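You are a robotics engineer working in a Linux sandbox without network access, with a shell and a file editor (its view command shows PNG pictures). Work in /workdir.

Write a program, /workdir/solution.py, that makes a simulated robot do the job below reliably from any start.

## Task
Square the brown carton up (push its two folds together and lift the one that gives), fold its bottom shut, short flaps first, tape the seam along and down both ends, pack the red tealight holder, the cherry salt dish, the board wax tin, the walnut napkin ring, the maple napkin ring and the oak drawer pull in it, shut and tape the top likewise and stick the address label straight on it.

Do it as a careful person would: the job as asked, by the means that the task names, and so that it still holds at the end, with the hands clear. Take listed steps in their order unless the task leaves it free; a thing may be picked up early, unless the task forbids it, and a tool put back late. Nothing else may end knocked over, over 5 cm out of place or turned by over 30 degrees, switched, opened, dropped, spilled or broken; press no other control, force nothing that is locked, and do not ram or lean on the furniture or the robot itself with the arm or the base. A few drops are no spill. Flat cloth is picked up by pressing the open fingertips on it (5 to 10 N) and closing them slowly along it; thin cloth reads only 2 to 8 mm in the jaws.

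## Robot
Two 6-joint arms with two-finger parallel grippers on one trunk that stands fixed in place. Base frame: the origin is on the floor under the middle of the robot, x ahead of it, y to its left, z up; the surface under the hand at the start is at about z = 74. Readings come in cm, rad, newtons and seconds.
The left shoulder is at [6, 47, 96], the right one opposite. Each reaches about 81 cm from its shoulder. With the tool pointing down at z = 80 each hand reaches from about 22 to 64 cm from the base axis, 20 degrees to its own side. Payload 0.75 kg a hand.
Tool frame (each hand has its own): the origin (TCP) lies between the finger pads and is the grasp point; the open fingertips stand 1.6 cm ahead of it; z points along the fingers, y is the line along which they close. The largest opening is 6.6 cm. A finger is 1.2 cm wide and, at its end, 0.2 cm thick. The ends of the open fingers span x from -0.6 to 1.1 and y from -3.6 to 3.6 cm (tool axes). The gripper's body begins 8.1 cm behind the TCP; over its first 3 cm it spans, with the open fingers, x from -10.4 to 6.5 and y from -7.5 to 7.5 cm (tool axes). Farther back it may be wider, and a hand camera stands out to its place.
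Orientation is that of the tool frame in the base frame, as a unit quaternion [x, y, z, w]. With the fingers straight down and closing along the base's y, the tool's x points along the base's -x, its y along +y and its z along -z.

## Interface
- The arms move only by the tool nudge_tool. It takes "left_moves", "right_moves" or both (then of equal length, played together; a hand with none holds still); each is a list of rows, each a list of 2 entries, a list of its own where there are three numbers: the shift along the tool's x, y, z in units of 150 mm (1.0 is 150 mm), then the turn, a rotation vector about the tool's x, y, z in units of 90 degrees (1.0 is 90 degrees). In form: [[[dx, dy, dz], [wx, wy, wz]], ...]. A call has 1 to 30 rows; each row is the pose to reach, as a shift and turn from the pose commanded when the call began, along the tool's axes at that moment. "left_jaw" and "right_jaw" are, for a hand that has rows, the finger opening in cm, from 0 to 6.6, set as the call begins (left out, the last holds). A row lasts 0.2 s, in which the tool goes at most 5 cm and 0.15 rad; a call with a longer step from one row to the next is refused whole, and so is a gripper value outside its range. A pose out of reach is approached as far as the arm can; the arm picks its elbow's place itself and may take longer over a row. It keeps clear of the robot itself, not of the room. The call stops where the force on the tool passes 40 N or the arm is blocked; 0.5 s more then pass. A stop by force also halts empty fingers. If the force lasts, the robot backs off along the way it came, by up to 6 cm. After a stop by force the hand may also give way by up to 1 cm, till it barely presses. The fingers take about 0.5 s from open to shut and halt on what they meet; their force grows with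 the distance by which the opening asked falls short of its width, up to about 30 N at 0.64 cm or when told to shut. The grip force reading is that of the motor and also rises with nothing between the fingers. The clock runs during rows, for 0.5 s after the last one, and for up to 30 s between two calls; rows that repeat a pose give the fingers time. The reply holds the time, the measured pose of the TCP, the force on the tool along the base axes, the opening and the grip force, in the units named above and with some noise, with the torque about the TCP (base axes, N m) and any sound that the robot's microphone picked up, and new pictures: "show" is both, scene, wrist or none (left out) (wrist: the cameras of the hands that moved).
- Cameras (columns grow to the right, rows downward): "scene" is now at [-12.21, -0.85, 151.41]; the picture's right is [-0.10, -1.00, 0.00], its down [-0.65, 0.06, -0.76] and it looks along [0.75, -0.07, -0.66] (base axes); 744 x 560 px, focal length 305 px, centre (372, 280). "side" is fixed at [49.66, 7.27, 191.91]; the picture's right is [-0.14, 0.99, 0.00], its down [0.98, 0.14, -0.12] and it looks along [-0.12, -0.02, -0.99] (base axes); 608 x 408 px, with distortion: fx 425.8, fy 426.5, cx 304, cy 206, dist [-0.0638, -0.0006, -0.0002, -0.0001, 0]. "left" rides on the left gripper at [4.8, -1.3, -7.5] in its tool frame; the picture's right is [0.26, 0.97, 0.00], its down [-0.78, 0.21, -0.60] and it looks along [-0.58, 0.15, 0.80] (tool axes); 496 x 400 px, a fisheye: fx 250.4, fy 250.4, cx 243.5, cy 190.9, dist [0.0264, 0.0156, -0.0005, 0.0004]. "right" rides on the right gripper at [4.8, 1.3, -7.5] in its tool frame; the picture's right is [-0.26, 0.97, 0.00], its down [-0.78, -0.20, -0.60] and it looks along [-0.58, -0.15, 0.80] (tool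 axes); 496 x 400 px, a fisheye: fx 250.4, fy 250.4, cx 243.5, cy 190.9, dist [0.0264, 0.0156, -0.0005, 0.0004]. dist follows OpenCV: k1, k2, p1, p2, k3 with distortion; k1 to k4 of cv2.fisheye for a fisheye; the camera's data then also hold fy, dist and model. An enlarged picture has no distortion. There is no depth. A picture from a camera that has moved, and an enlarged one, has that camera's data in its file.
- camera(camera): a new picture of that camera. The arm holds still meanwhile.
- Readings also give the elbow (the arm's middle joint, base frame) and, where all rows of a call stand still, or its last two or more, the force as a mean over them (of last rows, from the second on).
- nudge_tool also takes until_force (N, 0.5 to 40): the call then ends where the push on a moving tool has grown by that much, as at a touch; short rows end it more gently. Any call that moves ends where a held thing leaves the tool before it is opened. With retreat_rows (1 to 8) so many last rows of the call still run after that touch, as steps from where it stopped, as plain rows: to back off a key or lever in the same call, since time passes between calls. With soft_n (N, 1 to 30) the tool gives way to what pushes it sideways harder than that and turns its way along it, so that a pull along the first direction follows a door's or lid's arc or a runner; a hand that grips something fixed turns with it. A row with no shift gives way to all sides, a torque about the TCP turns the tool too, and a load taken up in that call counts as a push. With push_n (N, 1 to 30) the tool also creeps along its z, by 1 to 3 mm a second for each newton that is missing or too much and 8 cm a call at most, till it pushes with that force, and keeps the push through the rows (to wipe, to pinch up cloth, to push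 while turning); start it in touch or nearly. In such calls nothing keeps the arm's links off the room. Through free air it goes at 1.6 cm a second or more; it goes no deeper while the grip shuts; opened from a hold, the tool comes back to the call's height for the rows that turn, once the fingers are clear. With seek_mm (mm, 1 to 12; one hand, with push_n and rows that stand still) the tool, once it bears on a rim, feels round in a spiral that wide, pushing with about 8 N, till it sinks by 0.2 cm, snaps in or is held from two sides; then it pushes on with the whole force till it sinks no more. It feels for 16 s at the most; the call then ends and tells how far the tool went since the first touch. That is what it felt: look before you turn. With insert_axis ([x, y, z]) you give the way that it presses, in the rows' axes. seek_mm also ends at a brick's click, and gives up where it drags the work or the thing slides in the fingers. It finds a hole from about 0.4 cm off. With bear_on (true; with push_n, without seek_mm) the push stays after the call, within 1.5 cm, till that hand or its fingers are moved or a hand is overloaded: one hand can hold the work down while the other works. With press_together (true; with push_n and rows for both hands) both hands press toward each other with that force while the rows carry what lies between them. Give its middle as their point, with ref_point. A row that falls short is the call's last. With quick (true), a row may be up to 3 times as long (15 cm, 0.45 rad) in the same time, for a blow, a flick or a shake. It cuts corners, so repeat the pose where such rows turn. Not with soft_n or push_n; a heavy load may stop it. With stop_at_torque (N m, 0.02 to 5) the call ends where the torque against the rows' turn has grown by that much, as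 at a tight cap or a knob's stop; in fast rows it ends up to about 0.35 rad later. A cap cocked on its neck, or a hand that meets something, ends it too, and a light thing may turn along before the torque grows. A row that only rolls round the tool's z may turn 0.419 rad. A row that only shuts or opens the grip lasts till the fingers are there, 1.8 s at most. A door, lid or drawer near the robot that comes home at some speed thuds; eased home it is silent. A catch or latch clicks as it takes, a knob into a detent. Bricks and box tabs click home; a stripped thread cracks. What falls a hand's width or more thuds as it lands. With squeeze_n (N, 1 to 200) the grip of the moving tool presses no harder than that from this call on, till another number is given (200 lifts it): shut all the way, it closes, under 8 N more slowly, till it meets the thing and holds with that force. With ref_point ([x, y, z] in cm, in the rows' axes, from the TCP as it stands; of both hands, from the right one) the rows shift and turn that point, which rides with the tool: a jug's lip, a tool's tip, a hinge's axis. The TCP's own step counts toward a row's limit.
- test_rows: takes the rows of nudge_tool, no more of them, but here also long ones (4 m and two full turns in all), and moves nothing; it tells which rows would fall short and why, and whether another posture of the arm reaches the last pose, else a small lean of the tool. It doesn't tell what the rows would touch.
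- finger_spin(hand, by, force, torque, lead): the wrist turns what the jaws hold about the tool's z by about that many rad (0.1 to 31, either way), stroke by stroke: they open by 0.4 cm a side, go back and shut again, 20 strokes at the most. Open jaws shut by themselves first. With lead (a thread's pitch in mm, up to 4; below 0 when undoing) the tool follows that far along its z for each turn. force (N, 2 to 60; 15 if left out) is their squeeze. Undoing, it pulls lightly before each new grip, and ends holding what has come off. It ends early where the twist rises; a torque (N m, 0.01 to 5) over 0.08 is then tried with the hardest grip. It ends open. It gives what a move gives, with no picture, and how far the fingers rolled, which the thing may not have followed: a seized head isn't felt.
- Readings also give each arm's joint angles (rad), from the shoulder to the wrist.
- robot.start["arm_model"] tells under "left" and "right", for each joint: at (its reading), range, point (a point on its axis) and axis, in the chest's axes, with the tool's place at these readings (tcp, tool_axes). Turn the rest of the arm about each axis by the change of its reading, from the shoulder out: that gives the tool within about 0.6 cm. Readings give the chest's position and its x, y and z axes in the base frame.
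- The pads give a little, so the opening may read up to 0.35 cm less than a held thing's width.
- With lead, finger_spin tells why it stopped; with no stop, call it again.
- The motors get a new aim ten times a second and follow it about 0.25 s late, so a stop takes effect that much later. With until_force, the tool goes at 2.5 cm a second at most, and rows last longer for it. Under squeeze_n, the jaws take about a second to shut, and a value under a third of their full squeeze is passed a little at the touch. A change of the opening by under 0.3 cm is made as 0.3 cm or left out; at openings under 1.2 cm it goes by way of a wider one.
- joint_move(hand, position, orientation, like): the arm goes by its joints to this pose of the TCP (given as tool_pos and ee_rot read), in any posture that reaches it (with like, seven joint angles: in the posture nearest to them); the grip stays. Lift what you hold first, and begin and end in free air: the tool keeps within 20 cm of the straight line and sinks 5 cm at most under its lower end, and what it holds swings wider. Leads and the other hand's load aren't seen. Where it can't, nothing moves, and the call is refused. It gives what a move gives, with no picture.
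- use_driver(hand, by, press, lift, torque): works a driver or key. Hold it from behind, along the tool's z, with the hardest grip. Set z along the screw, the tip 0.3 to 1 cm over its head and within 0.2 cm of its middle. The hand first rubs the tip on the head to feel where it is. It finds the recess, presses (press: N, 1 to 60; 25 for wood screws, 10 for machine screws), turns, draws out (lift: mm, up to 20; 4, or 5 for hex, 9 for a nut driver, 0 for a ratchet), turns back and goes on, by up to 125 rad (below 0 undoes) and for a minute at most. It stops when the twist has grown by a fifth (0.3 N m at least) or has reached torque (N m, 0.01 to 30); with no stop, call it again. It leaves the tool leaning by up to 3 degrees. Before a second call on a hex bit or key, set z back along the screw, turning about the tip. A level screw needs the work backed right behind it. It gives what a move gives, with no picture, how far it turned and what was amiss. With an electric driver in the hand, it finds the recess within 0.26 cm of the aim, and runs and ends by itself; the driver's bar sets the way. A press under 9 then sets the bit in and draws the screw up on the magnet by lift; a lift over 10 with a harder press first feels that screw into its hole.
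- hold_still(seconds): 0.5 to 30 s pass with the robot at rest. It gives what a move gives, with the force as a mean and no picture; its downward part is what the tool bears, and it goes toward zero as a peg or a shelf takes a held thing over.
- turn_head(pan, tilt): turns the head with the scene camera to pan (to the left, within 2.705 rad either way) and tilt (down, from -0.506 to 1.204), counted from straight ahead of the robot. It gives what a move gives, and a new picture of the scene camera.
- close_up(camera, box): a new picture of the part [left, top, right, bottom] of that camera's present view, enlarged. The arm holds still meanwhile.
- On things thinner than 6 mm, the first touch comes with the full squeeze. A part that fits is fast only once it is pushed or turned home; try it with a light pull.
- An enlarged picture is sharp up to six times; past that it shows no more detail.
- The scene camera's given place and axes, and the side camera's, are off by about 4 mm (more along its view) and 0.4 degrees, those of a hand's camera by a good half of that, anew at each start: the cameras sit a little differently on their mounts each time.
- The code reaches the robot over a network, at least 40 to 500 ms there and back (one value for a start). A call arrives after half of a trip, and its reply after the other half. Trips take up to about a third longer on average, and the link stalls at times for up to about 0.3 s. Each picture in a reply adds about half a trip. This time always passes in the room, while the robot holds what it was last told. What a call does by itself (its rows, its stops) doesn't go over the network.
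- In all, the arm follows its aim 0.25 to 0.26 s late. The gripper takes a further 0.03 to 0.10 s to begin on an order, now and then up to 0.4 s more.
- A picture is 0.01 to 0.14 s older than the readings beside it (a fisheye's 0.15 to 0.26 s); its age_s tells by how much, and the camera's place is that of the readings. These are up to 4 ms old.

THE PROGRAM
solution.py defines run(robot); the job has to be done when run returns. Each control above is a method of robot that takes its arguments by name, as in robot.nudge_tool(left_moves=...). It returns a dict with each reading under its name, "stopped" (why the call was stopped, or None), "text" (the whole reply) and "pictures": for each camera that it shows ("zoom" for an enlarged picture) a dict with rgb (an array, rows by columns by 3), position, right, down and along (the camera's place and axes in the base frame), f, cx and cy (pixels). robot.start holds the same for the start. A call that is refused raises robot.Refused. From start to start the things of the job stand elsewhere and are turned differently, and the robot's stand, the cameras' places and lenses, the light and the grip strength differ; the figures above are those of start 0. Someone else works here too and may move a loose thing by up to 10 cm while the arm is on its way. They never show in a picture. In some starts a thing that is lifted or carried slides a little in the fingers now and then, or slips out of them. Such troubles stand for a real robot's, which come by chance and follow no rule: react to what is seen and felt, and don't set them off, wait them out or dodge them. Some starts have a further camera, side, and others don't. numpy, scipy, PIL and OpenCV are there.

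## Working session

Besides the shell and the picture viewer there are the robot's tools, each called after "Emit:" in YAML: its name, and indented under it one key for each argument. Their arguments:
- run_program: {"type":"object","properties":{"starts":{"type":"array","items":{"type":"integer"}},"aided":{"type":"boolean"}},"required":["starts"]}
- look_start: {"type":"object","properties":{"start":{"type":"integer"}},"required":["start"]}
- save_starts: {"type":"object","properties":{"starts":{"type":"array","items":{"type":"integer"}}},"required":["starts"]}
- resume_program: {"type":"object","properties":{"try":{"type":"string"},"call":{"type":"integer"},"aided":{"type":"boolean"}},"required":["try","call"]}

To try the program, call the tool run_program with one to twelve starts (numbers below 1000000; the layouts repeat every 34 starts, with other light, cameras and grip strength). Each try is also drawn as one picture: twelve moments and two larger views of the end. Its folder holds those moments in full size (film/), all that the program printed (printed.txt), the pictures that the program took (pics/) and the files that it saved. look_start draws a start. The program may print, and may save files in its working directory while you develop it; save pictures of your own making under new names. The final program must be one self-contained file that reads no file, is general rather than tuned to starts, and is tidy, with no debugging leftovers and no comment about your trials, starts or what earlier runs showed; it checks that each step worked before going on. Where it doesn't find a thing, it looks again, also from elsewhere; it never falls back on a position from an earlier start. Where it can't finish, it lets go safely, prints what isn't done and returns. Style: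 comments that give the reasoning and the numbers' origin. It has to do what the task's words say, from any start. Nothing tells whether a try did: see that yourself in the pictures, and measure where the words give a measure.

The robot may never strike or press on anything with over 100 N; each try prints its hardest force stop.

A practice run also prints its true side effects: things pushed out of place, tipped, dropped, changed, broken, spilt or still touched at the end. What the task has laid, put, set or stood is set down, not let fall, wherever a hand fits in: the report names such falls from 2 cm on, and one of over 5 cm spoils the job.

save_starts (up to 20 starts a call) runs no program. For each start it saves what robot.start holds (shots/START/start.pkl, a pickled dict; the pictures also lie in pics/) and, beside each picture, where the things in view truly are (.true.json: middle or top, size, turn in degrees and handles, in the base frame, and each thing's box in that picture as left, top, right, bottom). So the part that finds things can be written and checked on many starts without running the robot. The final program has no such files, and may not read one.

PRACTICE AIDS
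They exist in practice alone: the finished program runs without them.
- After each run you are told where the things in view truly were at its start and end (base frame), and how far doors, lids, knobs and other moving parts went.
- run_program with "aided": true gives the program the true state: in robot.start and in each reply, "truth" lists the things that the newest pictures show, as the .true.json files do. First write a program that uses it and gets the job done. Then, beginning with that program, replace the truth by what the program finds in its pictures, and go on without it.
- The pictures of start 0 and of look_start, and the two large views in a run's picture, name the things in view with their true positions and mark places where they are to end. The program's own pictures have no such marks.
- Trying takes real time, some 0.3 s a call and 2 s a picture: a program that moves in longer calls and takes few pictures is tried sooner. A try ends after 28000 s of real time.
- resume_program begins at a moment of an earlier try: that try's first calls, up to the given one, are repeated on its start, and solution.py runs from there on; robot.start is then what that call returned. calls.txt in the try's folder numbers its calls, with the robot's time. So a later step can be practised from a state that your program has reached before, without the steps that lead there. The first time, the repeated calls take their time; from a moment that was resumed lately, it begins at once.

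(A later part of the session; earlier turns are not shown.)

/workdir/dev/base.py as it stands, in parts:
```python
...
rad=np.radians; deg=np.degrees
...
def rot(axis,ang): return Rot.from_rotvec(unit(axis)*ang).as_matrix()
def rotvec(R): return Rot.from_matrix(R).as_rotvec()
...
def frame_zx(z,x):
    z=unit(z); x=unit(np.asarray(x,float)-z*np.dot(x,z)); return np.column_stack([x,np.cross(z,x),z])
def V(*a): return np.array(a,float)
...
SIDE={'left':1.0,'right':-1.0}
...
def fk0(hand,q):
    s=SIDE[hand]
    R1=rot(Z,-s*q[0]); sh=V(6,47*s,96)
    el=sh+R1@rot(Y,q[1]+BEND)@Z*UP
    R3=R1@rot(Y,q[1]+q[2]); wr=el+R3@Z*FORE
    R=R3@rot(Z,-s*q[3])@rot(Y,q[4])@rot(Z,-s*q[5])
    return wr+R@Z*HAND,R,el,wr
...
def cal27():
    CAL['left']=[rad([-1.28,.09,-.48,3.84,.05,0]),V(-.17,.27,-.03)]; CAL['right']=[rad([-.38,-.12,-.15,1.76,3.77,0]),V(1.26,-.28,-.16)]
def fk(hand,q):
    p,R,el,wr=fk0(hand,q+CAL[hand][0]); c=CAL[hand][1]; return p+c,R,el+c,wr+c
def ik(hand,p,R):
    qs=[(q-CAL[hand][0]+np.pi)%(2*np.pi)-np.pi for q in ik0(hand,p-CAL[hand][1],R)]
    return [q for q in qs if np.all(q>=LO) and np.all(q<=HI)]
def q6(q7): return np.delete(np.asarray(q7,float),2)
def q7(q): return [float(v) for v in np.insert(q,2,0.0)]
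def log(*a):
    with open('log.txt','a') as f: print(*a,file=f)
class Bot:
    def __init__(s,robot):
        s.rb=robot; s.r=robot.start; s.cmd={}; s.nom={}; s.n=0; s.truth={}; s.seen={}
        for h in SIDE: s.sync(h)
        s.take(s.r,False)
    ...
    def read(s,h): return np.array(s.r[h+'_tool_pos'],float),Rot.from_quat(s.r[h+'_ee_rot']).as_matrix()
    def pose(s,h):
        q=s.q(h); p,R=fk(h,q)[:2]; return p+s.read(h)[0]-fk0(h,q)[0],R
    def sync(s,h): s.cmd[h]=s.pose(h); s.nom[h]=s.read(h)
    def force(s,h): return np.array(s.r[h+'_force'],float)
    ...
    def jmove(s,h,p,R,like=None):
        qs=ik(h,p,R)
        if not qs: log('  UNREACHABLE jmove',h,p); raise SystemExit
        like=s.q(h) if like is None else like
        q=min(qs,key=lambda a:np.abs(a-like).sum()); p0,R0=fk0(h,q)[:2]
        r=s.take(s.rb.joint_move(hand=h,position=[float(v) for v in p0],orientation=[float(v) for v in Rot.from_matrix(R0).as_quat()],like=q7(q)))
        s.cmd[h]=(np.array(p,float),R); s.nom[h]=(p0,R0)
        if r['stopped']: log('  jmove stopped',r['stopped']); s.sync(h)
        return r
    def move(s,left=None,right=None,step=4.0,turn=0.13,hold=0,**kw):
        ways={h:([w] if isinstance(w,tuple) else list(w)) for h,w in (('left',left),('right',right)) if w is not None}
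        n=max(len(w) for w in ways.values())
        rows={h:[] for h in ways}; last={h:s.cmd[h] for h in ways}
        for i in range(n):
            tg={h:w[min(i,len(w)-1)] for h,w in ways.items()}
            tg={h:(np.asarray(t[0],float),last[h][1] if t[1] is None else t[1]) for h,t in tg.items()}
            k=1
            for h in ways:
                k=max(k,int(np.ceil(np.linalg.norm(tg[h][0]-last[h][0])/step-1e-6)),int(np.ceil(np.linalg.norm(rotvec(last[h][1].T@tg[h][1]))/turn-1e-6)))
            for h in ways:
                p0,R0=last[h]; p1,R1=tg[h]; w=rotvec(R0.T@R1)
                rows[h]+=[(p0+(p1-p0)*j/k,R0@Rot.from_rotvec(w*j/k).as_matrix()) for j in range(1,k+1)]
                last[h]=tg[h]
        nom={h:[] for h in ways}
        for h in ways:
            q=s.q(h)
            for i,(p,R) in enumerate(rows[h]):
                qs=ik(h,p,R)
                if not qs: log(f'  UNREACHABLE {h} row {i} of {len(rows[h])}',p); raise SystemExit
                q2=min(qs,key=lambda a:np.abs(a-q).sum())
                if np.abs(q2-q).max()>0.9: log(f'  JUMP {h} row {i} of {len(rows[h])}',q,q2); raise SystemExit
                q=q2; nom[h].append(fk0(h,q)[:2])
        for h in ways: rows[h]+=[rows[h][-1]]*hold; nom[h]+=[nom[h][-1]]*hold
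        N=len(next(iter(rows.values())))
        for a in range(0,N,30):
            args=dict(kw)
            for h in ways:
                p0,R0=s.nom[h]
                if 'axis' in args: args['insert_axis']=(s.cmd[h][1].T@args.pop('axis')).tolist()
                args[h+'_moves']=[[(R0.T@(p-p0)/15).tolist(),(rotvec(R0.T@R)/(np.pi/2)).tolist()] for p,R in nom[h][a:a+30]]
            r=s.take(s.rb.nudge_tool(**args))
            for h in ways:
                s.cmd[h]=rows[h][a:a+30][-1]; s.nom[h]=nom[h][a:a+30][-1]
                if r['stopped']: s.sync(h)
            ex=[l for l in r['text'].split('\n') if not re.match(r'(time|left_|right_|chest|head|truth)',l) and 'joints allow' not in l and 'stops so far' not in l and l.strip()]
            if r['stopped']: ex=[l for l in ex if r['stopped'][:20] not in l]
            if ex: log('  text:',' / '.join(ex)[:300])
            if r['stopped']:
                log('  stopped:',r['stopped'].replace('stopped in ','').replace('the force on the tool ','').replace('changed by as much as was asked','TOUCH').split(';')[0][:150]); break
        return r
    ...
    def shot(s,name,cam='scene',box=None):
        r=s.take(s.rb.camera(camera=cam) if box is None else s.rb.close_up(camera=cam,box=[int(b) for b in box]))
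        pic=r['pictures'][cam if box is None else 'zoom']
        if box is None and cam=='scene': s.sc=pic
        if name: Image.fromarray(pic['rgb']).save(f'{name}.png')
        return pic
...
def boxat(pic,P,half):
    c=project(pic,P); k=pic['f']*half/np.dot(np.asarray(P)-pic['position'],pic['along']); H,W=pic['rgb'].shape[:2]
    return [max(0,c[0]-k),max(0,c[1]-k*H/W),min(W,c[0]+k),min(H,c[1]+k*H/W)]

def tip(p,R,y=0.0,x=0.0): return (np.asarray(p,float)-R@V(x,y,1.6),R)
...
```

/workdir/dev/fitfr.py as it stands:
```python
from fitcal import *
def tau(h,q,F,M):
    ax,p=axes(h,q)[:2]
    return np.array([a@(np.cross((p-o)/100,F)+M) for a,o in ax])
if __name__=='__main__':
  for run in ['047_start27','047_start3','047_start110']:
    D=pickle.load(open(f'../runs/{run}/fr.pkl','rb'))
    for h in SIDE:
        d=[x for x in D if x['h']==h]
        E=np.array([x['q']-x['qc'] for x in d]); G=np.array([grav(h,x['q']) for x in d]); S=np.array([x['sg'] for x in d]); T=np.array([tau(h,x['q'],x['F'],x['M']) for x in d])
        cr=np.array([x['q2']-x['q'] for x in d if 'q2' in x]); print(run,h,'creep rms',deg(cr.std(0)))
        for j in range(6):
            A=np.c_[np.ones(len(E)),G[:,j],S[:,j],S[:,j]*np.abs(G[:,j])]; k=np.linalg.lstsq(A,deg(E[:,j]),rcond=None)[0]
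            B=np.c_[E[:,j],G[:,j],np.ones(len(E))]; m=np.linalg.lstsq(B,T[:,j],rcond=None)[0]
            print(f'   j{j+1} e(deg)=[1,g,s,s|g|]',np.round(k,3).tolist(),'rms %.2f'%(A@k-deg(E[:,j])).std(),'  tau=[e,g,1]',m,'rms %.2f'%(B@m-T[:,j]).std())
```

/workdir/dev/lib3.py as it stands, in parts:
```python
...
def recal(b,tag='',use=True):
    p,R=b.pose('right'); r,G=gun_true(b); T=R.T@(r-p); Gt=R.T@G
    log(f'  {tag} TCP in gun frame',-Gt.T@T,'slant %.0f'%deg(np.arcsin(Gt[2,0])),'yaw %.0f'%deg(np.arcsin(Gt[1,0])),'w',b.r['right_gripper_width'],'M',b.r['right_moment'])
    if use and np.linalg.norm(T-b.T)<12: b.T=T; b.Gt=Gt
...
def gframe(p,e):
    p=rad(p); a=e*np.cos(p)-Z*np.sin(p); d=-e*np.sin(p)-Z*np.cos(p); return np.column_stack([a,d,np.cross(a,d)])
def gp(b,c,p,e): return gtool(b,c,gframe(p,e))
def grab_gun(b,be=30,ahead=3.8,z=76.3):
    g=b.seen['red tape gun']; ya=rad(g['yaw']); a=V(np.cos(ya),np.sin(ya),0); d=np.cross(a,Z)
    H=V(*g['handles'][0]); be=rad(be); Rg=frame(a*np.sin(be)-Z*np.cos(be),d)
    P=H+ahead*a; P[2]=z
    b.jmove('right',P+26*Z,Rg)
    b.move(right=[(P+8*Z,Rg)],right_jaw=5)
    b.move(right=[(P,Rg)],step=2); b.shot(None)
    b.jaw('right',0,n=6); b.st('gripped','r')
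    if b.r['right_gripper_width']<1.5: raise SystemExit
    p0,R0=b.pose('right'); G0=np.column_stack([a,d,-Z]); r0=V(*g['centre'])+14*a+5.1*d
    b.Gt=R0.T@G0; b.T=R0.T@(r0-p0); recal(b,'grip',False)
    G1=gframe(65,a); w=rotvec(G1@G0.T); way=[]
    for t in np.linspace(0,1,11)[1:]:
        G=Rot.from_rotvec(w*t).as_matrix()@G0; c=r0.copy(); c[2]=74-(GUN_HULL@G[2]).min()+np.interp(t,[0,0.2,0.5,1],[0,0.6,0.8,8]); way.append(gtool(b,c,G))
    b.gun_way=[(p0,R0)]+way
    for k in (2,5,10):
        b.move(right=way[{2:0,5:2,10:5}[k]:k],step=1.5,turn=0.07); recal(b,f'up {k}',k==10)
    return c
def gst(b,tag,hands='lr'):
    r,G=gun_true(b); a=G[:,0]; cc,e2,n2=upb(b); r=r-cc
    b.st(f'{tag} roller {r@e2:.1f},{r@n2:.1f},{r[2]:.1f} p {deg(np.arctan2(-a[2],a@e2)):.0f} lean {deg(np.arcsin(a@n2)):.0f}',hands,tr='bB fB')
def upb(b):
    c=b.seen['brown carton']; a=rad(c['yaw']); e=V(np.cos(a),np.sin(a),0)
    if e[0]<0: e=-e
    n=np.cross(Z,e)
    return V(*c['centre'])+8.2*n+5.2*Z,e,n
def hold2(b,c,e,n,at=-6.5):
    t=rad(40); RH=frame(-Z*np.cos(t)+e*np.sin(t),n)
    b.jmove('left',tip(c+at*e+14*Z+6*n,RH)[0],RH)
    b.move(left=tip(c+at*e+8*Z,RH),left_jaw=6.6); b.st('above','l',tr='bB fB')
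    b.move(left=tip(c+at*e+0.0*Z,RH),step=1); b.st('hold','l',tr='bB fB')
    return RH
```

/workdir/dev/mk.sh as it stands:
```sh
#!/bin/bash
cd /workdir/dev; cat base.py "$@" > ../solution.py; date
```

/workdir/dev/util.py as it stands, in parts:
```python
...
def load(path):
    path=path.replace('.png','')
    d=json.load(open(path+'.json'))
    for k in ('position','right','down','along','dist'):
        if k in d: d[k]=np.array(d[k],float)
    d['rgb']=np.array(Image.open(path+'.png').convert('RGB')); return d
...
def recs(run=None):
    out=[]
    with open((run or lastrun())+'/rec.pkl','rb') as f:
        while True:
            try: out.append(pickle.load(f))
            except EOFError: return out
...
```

```bash
cd /workdir/dev
python3 - <<'E'
s=open('base.py').read()
s=s.replace("def q6(q7)","""SOFT=rad([0.5,0.14,0.14,1.0,0.4,1.0]); RUB=rad([0.1,0.23,0.2,0.18,0.22,0.17]); BIAS=rad([0,0.2,-0.14,0,0,-0.1])
def torques(h,q,loads):
    s=SIDE[h]; p,R,el,wr=fk0(h,q); sh=V(6,47*s,96); R1=rot(Z,-s*q[0]); R3=R1@rot(Y,q[1]+q[2])
    ax=[(-s*Z,sh),(R1@Y,sh),(R1@Y,el),(-s*R3@Z,wr),(R3@rot(Z,-s*q[3])@Y,wr),(-s*R[:,2],wr)]
    fs=[(-9.81*m*Z,c,j) for m,c,j in [(0.8,sh+0.7*(el-sh),1),(0.75,(el+wr)/2,2),(0.12,wr+3*R[:,2],4),(0.75,wr+R@V(-1,0,10),5)]]+[(F,p+R@c,5) for F,c in loads]
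    return np.array([sum(np.cross(c-o,F)@a for F,c,j in fs if j>=i)/100 for i,(a,o) in enumerate(ax)])
def lag(h,q,way,loads=()):
    t=torques(h,q,loads)*SOFT
    return t+BIAS-way*(RUB+0.55*np.abs(t))
def q6(q7)""")
s=s.replace("s.cmd={}; s.nom={};","s.cmd={}; s.nom={}; s.qd={}; s.way={h:np.zeros(6) for h in SIDE}; s.load={h:[] for h in SIDE};")
s=s.replace("def sync(s,h): s.cmd[h]=s.pose(h); s.nom[h]=s.read(h)","def sync(s,h): s.cmd[h]=s.pose(h); s.nom[h]=s.read(h); s.qd[h]=s.q(h)")
s=s.replace("q=min(qs,key=lambda a:np.abs(a-like).sum()); p0,R0=fk0(h,q)[:2]\n","q=min(qs,key=lambda a:np.abs(a-like).sum()); s.way[h]=np.clip((q-s.q(h))/rad(2),-1,1)*0.7; s.qd[h]=q\n        q=q-lag(h,q,s.way[h],s.load[h]); p0,R0=fk0(h,q)[:2]\n")
a=s.index("        nom={h:[] for h in ways}"); b=s.index("        for h in ways: rows[h]+=[rows[h][-1]]*hold")
s=s[:a]+'''        nom={h:[] for h in ways}
        for h in ways:
            q=s.qd[h]; w=s.way[h]
            for i,(p,R) in enumerate(rows[h]):
                qs=ik(h,p,R)
                if not qs: log(f'  UNREACHABLE {h} row {i} of {len(rows[h])}',p); raise SystemExit
                q2=min(qs,key=lambda a:np.abs(a-q).sum())
                if np.abs(q2-q).max()>0.9: log(f'  JUMP {h} row {i} of {len(rows[h])}',q,q2); raise SystemExit
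                w=np.clip(w+(q2-q)/rad(0.08),-1,1); q=q2
                nom[h].append(fk0(h,q-lag(h,q,w,s.load[h]+press.get(h,[])))[:2])
            s.qd[h]=q; s.way[h]=w
        rows0,nom0=rows,nom; rows={h:[] for h in ways}; nom={h:[] for h in ways}
        for i in range(len(next(iter(rows0.values())))):
            prev={h:nom0[h][i-1] if i else s.nom[h] for h in ways}
            k=max(int(np.ceil(max(np.linalg.norm(nom0[h][i][0]-prev[h][0])/4.9,np.linalg.norm(rotvec(prev[h][1].T@nom0[h][i][1]))/0.148,1e-6))) for h in ways)
            for h in ways:
                (p0,R0),(p1,R1)=prev[h],nom0[h][i]
                for j in range(1,k+1): rows[h].append(rows0[h][i]); nom[h].append((p0+(p1-p0)*j/k,R0@Rot.from_rotvec(rotvec(R0.T@R1)*j/k).as_matrix()))
'''+s[b:]
s=s.replace("turn=0.13,hold=0,**kw):","turn=0.12,hold=0,press={},**kw):")
open('base.py','w').write(s)
s=open('lib3.py').read()
s=s.replace("    G1=gframe(65,a)","    b.load['right']=[(-0.42*9.81*Z,b.T+b.Gt@V(-12.5,-5,0.5))]\n    G1=gframe(65,a)")
s=s.replace("r=r-cc\n","r=r-cc; p,R=b.pose('right'); v=p+R@b.T-cc\n")
s=s.replace("f'{tag} roller {r@e2:.1f},{r@n2:.1f},{r[2]:.1f} p","f'{tag} rigid {v@e2:.1f},{v[2]:.1f} roller {r@e2:.1f},{r@n2:.1f},{r[2]:.1f} p")
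open('lib3.py','w').write(s)
E
cat > e14.py <<'E'
def run(robot):
    cal27(); b=Bot(robot)
    b.shot(None); b.shot(None,'side')
    c,e,n=upb(b); bx=boxat(b.sc,c,22); log(c,e)
    b.seen.setdefault('red tape gun',dict(centre=[43,-27,76.9],yaw=0,handles=[[33.6,-28.7,76.9]]))
    b.move(left=(V(36,20,108),None),right=(V(34,-24,108),None))
    r=grab_gun(b); b.shot(None)
    c,e,n=upb(b); RH=hold2(b,c,e,n); c,e,n=upb(b)
    def go(tag,*P,**kw):
        b.move(right=[gp(b,c+x*e+z*Z,p,e) for x,z,p in P],step=0.7,turn=0.05,**kw); gst(b,tag,'r')
    b.move(right=[gp(b,r+6*Z,80,e),gp(b,c+17*e-10*n-4*Z,100,e),gp(b,c+16*e-4*Z,103,e)],step=2,turn=0.08); recal(b); gst(b,'pre')
    go('pre',(15,-5.5,103))
    sd=b.shot(None,'side'); sb=boxat(sd,c+2*e,22)
    go('wall',(10.6,-5.5,103))
    go('up',(10.6,-1,103))
    go('edge',(11.0,1.0,100))
    go('over',(9.5,1.0,90))
    go('top',(6,0.3,78))
    b.shot('g0','side',sb)
    go('top',(2,0,70))
    t=rad(55); hd=-n*np.cos(rad(20))+e*np.sin(rad(20)); RS=frame_zx(-Z*np.cos(t)+hd*np.sin(t),-hd)
    b.move(left=[tip(c-7*e+4*Z,RH),tip(c-11*e+6*Z+6*n,RH)],step=2); gst(b,'left up','l')
    b.shot('g1','side',sb)
    b.move(left=[tip(c-6*e+6*Z+10*n,RS),tip(c-1*e+3*Z+6*n,RS)],step=2); b.move(left=tip(c-1*e-0.8*Z+6*n,RS),step=1); gst(b,'left aside','l')
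    go('top',(-5,-0.3,62))
    go('top',(-11.5,-0.5,50))
    b.shot('g2','side',sb); b.shot('g3','scene',bx)
    go('corner',(-12.2,-1.5,42))
    go('down',(-11.8,-6,38))
    b.shot('g4','scene',bx); b.shot('g5','side',sb); recal(b,use=False)
E
./mk.sh lib2.py lib3.py e14.py; python3 mock.py 39 29
```

```text
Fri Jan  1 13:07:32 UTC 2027
mock ok
```

Emit:
resume_program:
  try: "039_start27"
  call: 75
  aided: true

```text
start 27: the program ran to its end; ended at 247 s after 37 calls; force stops 0; side effects: carton back bottom is still touched; order gun is still touched; picture: runs/048_start27/film.png
truly, at the start (base frame, cm): brown carton middle [37.0, 18.4, 74.2], turned -89.0 degrees; red tealight holder middle [51.9, 47.2, 76.9], turned -100.0 degrees; brown carton inside top [32.6, 18.3, 82.3], turned -89.0 degrees; cherry salt dish middle [33.2, 41.6, 76.7], turned -100.0 degrees; board wax tin middle [50.4, 38.6, 76.3], turned -100.0 degrees; walnut napkin ring middle [34.8, 50.3, 76.7], turned -100.0 degrees; maple napkin ring middle [41.8, 40.1, 76.7], turned -100.0 degrees; oak drawer pull middle [43.4, 48.7, 76.9], turned -100.0 degrees; address label middle [49.7, -41.0, 81.5], turned -90.0 degrees; brown carton back bottom flap middle [28.3, 2.2, 75.1], turned to 0.0 degrees (shut 90.0, open 0.0); brown carton back wall middle [37.4, 2.4, 75.1], turned to 178.0 degrees (shut 90.0, open 0.0); brown carton back top flap middle [46.5, 2.6, 75.1], turned to 0.0 degrees (shut 90.0, open 0.0); brown carton front bottom flap middle [27.9, 18.2, 74.2], turned to 0.0 degrees (shut 90.0, open 0.0); brown carton left bottom flap middle [28.2, 21.2, 74.8], turned to 0.0 degrees (shut 90.0, open 0.0); brown carton left wall middle [37.0, 21.4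, 74.8], turned to 2.0 degrees (shut 90.0, open 0.0); brown carton front top flap middle [46.2, 18.6, 74.2], turned to 0.0 degrees (shut 90.0, open 0.0)
truly, at the end (base frame, cm): brown carton middle [35.2, -9.9, 87.1], turned -22.0 degrees; red tealight holder middle [51.9, 47.2, 76.9], turned -100.0 degrees; brown carton inside top [38.3, -2.4, 91.6], turned -22.0 degrees; cherry salt dish middle [33.2, 41.6, 76.7], turned -100.0 degrees; board wax tin middle [50.4, 38.6, 76.3], turned -100.0 degrees; walnut napkin ring middle [34.8, 50.3, 76.7], turned -100.0 degrees; maple napkin ring middle [41.8, 40.1, 76.7], turned -100.0 degrees; oak drawer pull middle [43.4, 48.7, 76.9], turned -100.0 degrees; address label middle [49.7, -41.0, 81.5], turned -90.0 degrees; brown carton back bottom flap middle [39.9, 1.4, 92.3], turned to 89.4 degrees (shut 90.0, open 0.0); brown carton back wall middle [41.4, 5.2, 87.1], turned to 90.4 degrees (shut 90.0, open 0.0); red tape gun middle [20.6, 5.4, 102.7], turned -22.0 degrees; brown carton left bottom flap middle [31.7, 0.3, 91.8], turned to 89.7 degrees (shut 90.0, open 0.0); brown carton right bottom flap middle [44.9, -5.0, 91.8], turned to 89.7 degrees (shut 90.0, open 0.0); brown carton front bottom flap middle [36.7, -6.2, 92.3], turned to 88.8 degrees (shut 90.0, open 0.0); brown carton left wall middle [27.9, 1.8, 87.1], turned to 89.6 degrees (shut 90.0, open 0.0)
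truly, parts that move: brown carton back bottom flap turns from 90 (shut) to 0 (open) degrees: 0 at the start, 0 to 89.4 on the way, 89.4 at the end; brown carton back wall turns from 90 (shut) to 0 (open) degrees: 178 at the start, 89.6 to 178 on the way, 90.4 at the end; brown carton back top flap turns from 90 (shut) to 0 (open) degrees: 0 at the start, 0 to 0 on the way, 0 at the end; brown carton front bottom flap turns from 90 (shut) to 0 (open) degrees: 0 at the start, 0 to 88.8 on the way, 88.8 at the end; brown carton left bottom flap turns from 90 (shut) to 0 (open) degrees: 0 at the start, 0 to 89.7 on the way, 89.7 at the end; brown carton left wall turns from 90 (shut) to 0 (open) degrees: 2 at the start, 2 to 90.4 on the way, 89.6 at the end; brown carton front top flap turns from 90 (shut) to 0 (open) degrees: 0 at the start, 0 to 2.1 on the way, 2.1 at the end; brown carton right bottom flap turns from 90 (shut) to 0 (open) degrees: 89.8 at the start, 89.7 to 89.8 on the way, 89.7 at the end
```

```bash
cd /workdir; dev/L; rm -f /tmp/m.png; python3 dev/util.py 3 620 'g*.png'
```

```text
runs/048_start27
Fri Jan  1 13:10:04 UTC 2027
[38.67 -2.6  92.3 ] [ 0.93 -0.37  0.  ]
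[8] gripped | r p=37.4,-28.6,76.3 e=0.0,0.1,0.0 F=-3,-2,4 w=2.18
  grip TCP in gun frame [-19.6   -3.46   0.57] slant 30 yaw -1 w 2.18 M [0.1, -0.09, -0.09]
  up 2 TCP in gun frame [-19.64  -3.25   0.44] slant 33 yaw -2 w 2.17 M [-0.04, 0.19, 0.02]
  up 5 TCP in gun frame [-19.85  -3.44   0.58] slant 33 yaw -2 w 2.17 M [0.01, 0.16, -0.03]
  up 10 TCP in gun frame [-19.95  -3.42   0.6 ] slant 33 yaw -1 w 2.17 M [-0.1, 0.18, -0.08]
[14] above | l p=31.7,0.3,101.7 e=0.0,0.1,0.2 F=-2,4,-1 w=6.58 | C [35.6, -10.2, 87.1] yaw -22 tilt 90 bB=50 fB=52
[15] hold | l p=31.7,-0.1,94.8 e=0.1,-0.3,1.3 F=-1,0,10 w=6.5 | C [35.6, -10.1, 87.1] yaw -22 tilt 90 bB=84 fB=82
   TCP in gun frame [-19.97  -3.24   0.62] slant 33 yaw -2 w 2.17 M [0.11, -0.07, -0.03]
[16] pre rigid 16.0,-4.3 roller 16.0,-0.4,-4.3 p 103 lean -1 | l p=31.8,-0.2,94.7 e=0.1,-0.4,1.2 F=-0,-1,10 w=6.5 | r p=60.8,-10.8,106.7 e=-0.1,0.0,-0.2 F=-9,-4,-6 w=2.17 | C [35.6, -10.1, 87.1] yaw -22 tilt 90 bB=85 fB=83
[17] pre rigid 14.7,-5.5 roller 14.5,0.1,-5.4 p 104 lean 0 | r p=59.8,-10.3,105.5 e=-0.1,0.1,-0.0 F=10,4,-3 w=2.17 | C [35.6, -10.1, 87.1] yaw -22 tilt 90 bB=85 fB=83
[19] wall rigid 12.4,-5.8 roller 12.6,-0.2,-5.8 p 101 lean 1 | r p=56.8,-9.8,105.5 e=1.0,-1.1,-0.0 F=10,2,-4 w=2.17 | C [35.6, -10.1, 87.1] yaw -22 tilt 90 bB=85 fB=83
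[20] up rigid 12.3,-1.2 roller 12.4,-0.4,-1.2 p 100 lean 1 | r p=56.5,-9.7,110.1 e=0.7,-0.9,0.1 F=-1,-2,-6 w=2.17 | C [35.6, -10.1, 87.1] yaw -22 tilt 90 bB=85 fB=84
[21] edge rigid 11.7,0.9 roller 11.9,-0.2,0.8 p 98 lean 0 | r p=55.5,-9.0,112.3 e=0.3,-0.5,-0.1 F=2,0,-7 w=2.17 | C [35.6, -10.1, 87.1] yaw -22 tilt 90 bB=85 fB=84
[22] over rigid 11.6,0.7 roller 11.9,-0.2,0.6 p 87 lean 1 | r p=51.8,-7.7,113.1 e=1.1,-1.0,-0.2 F=10,3,-2 w=2.17 | C [35.6, -10.1, 87.1] yaw -22 tilt 90 bB=86 fB=84
[23] top rigid 10.3,0.4 roller 11.7,-0.2,0.6 p 69 lean 2 | r p=45.7,-5.6,112.8 e=2.1,-1.8,0.0 F=10,2,-2 w=2.25 | C [35.6, -10.1, 87.2] yaw -22 tilt 90 bB=86 fB=85
  text: heard: rip
[25] top rigid 3.0,1.1 roller 4.7,0.4,1.5 p 64 lean 1 | r p=37.4,-1.5,113.2 e=0.2,-0.2,1.0 F=3,3,2 w=2.3 | C [35.2, -10.0, 87.1] yaw -22 tilt 90 bB=89 fB=89
[26] left up rigid 3.0,1.1 roller 4.8,0.4,1.5 p 63 lean 1 | l p=29.9,7.6,99.6 e=0.1,0.0,0.1 F=1,-5,1 w=6.58 | C [35.2, -9.9, 87.1] yaw -22 tilt 90 bB=89 fB=89
[29] left aside rigid 3.1,1.1 roller 4.9,0.3,1.5 p 63 lean 1 | l p=40.3,4.4,94.0 e=0.3,-0.4,1.6 F=1,-0,11 w=6.58 | C [35.2, -9.9, 87.1] yaw -22 tilt 90 bB=89 fB=89
  text: heard: rip, rip
[30] top rigid -3.0,0.7 roller -1.2,0.1,1.6 p 53 lean 1 | r p=28.6,2.2,111.8 e=0.4,-0.2,0.6 F=2,1,3 w=2.28 | C [35.2, -9.9, 87.1] yaw -22 tilt 90 bB=89 fB=89
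  text: heard: rip, rip
[31] top rigid -10.3,0.4 roller -8.8,0.4,1.5 p 43 lean 1 | r p=18.9,6.3,109.8 e=0.2,0.0,0.6 F=1,-5,-2 w=2.3 | C [35.2, -9.9, 87.1] yaw -22 tilt 90 bB=89 fB=89
  text: heard: rip
[34] corner rigid -10.6,0.3 roller -9.5,0.4,1.4 p 34 lean 0 | r p=16.1,7.5,107.6 e=0.3,0.1,1.0 F=2,-4,0 w=2.27 | C [35.2, -9.9, 87.1] yaw -22 tilt 90 bB=89 fB=89
  text: heard: rip, rip
[35] down rigid -9.7,-2.2 roller -7.4,0.5,1.5 p 17 lean 1 | r p=15.0,8.0,102.8 e=-0.3,0.3,1.7 F=-0,2,6 w=2.51 | C [35.2, -9.9, 87.1] yaw -22 tilt 90 bB=89 fB=89
   TCP in gun frame [-19.93  -3.34   0.45] slant 29 yaw -14 w 2.51 M [-0.41, -1.18, 0.22]
6
```

View /tmp/m.png

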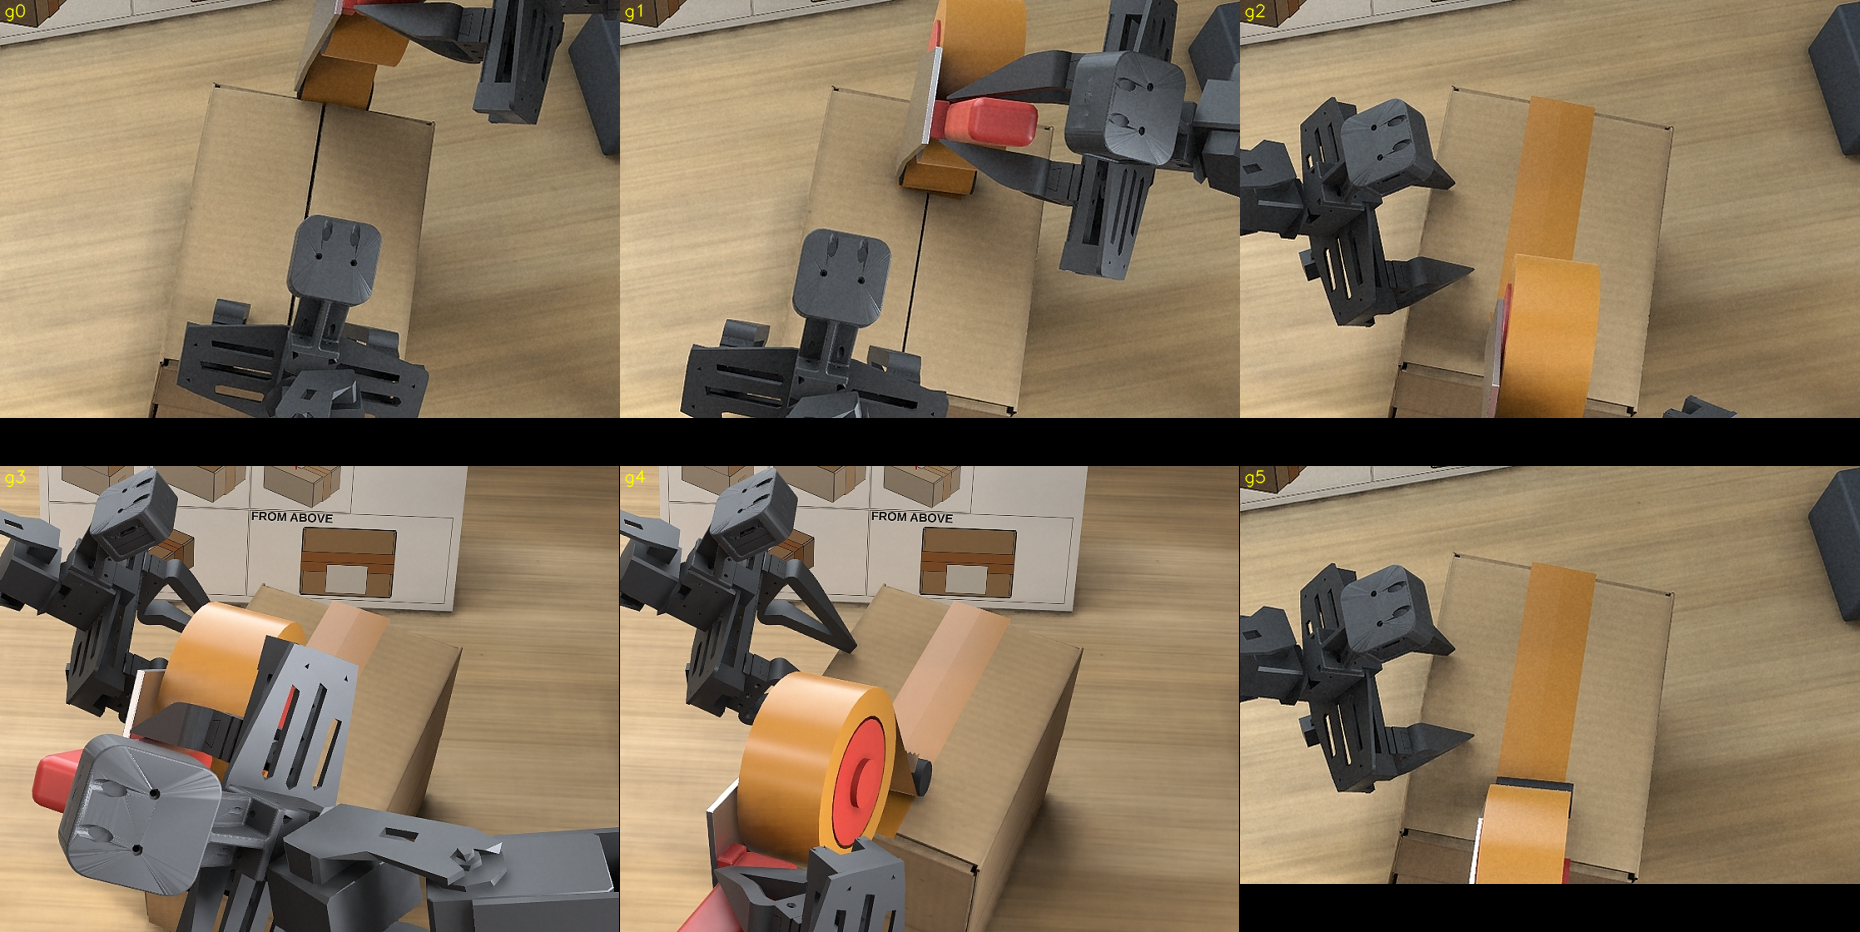

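```bash
cd /workdir/dev
python3 - <<'E'
import util; from fitfr import *
cal27()
np.set_printoptions(precision=1)
for r in util.recs('/workdir/runs/048_start27')[3:]:
    h='right'; q=q6(r['r'][h+'_joint angles']); qd=min(ik(h,*r['cmd'][h]),key=lambda a:np.abs(a-q).sum())
    p,R=fk(h,q)[:2]; g=r['truth']['red tape gun']; com=V(*g['centre'])+0*Z
    F=V(*r['r'][h+'_force'])+4.1*Z; M=V(*r['r'][h+'_moment'])+np.cross((com-p)/100,4.1*Z)
    print(r['tag'][:8].ljust(8),'dq',deg(q-qd),'tau',tau(h,q,F,M),'F',F,'M',np.round(M,2).tolist())
E
```

```text
pre rigi dq [ 0.1  0.   0.3 -0.2  0.1  0.2] tau [ 1.  -0.1  1.3 -0.1  1.7 -0. ] F [-8.7 -3.9 -1.6] M [0.07, -0.07, -0.03]
pre rigi dq [ 0.1  0.3 -0.3  0.2  0.2  0.5] tau [-1.4  0.6 -1.3 -0.  -1.8 -0. ] F [9.9 4.  0.7] M [-0.12, 0.04, 0.08]
wall rig dq [-1.2  0.1  0.   0.2 -0.5 -2. ] tau [-2.9  0.3 -1.8 -0.4 -2.1 -0.4] F [10.3  1.7  0.6] M [-0.23, -0.38, 0.04]
up rigid dq [-0.9 -0.2  0.  -0.6 -0.4 -1.9] tau [-1.1  0.7  0.7 -0.7 -0.1 -0.3] F [-0.7 -2.4 -2.2] M [-0.02, -0.45, -0.17]
edge rig dq [-0.3  0.1 -0.3 -0.8  0.2 -0.1] tau [-0.6  1.8  0.8 -0.6 -0.3 -0.2] F [ 1.8  0.3 -2.9] M [0.02, -0.26, -0.1]
over rig dq [-1.2  0.3 -0.4 -0.8 -0.2 -1.7] tau [-2.4  0.  -2.2 -0.5 -2.  -0.4] F [9.6 2.9 2.2] M [-0.14, -0.43, 0.05]
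top rigi dq [-2.6 -0.   0.2 -0.5 -0.9 -4.9] tau [-3.2 -0.3 -2.5 -1.2 -2.1 -0.8] F [10.   2.3  2.4] M [-0.36, -0.86, 0.01]
top rigi dq [-0.1 -0.5 -0.4 -1.  -0.4  0.2] tau [-0.5 -2.3 -3.2 -0.4 -1.3 -0.2] F [3.4 3.3 5.9] M [-0.28, -0.12, 0.0]
left up  dq [-0.  -0.8 -0.1 -1.2 -0.6  0.4] tau [-0.3 -2.3 -3.4 -0.3 -1.5 -0.2] F [3.3 3.9 5.9] M [-0.17, -0.16, 0.03]
left asi dq [-0.  -0.8  0.  -1.3 -0.8  0.4] tau [ 0.2 -2.3 -2.6 -0.3 -1.1 -0.3] F [1.2 2.2 4.9] M [-0.15, -0.23, 0.04]
top rigi dq [-0.4 -0.3 -0.4 -0.6 -0.  -3.1] tau [-0.4 -3.8 -3.7 -1.3 -0.9 -0.6] F [1.6 1.1 7.4] M [-0.09, -0.65, 0.13]
top rigi dq [-0.2 -0.1 -0.4 -0.9  0.1 -1.2] tau [-1.3 -1.6 -0.  -0.5  0.9 -0.3] F [ 1.4 -4.8  2.1] M [-0.14, -0.26, 0.09]
corner r dq [-0.2 -0.3 -0.2 -2.2 -0.1 -2.1] tau [-1.4 -2.5 -0.6 -0.9  1.1 -0.5] F [ 1.9 -4.5  4.3] M [-0.3, -0.5, 0.06]
down rig dq [ 0.4 -0.5 -0.5 -3.   0.6 -7.4] tau [ 0.5 -4.5 -3.5 -2.9  0.8 -1.3] F [-0.1  2.1 10.2] M [-0.52, -1.41, 0.22]
```

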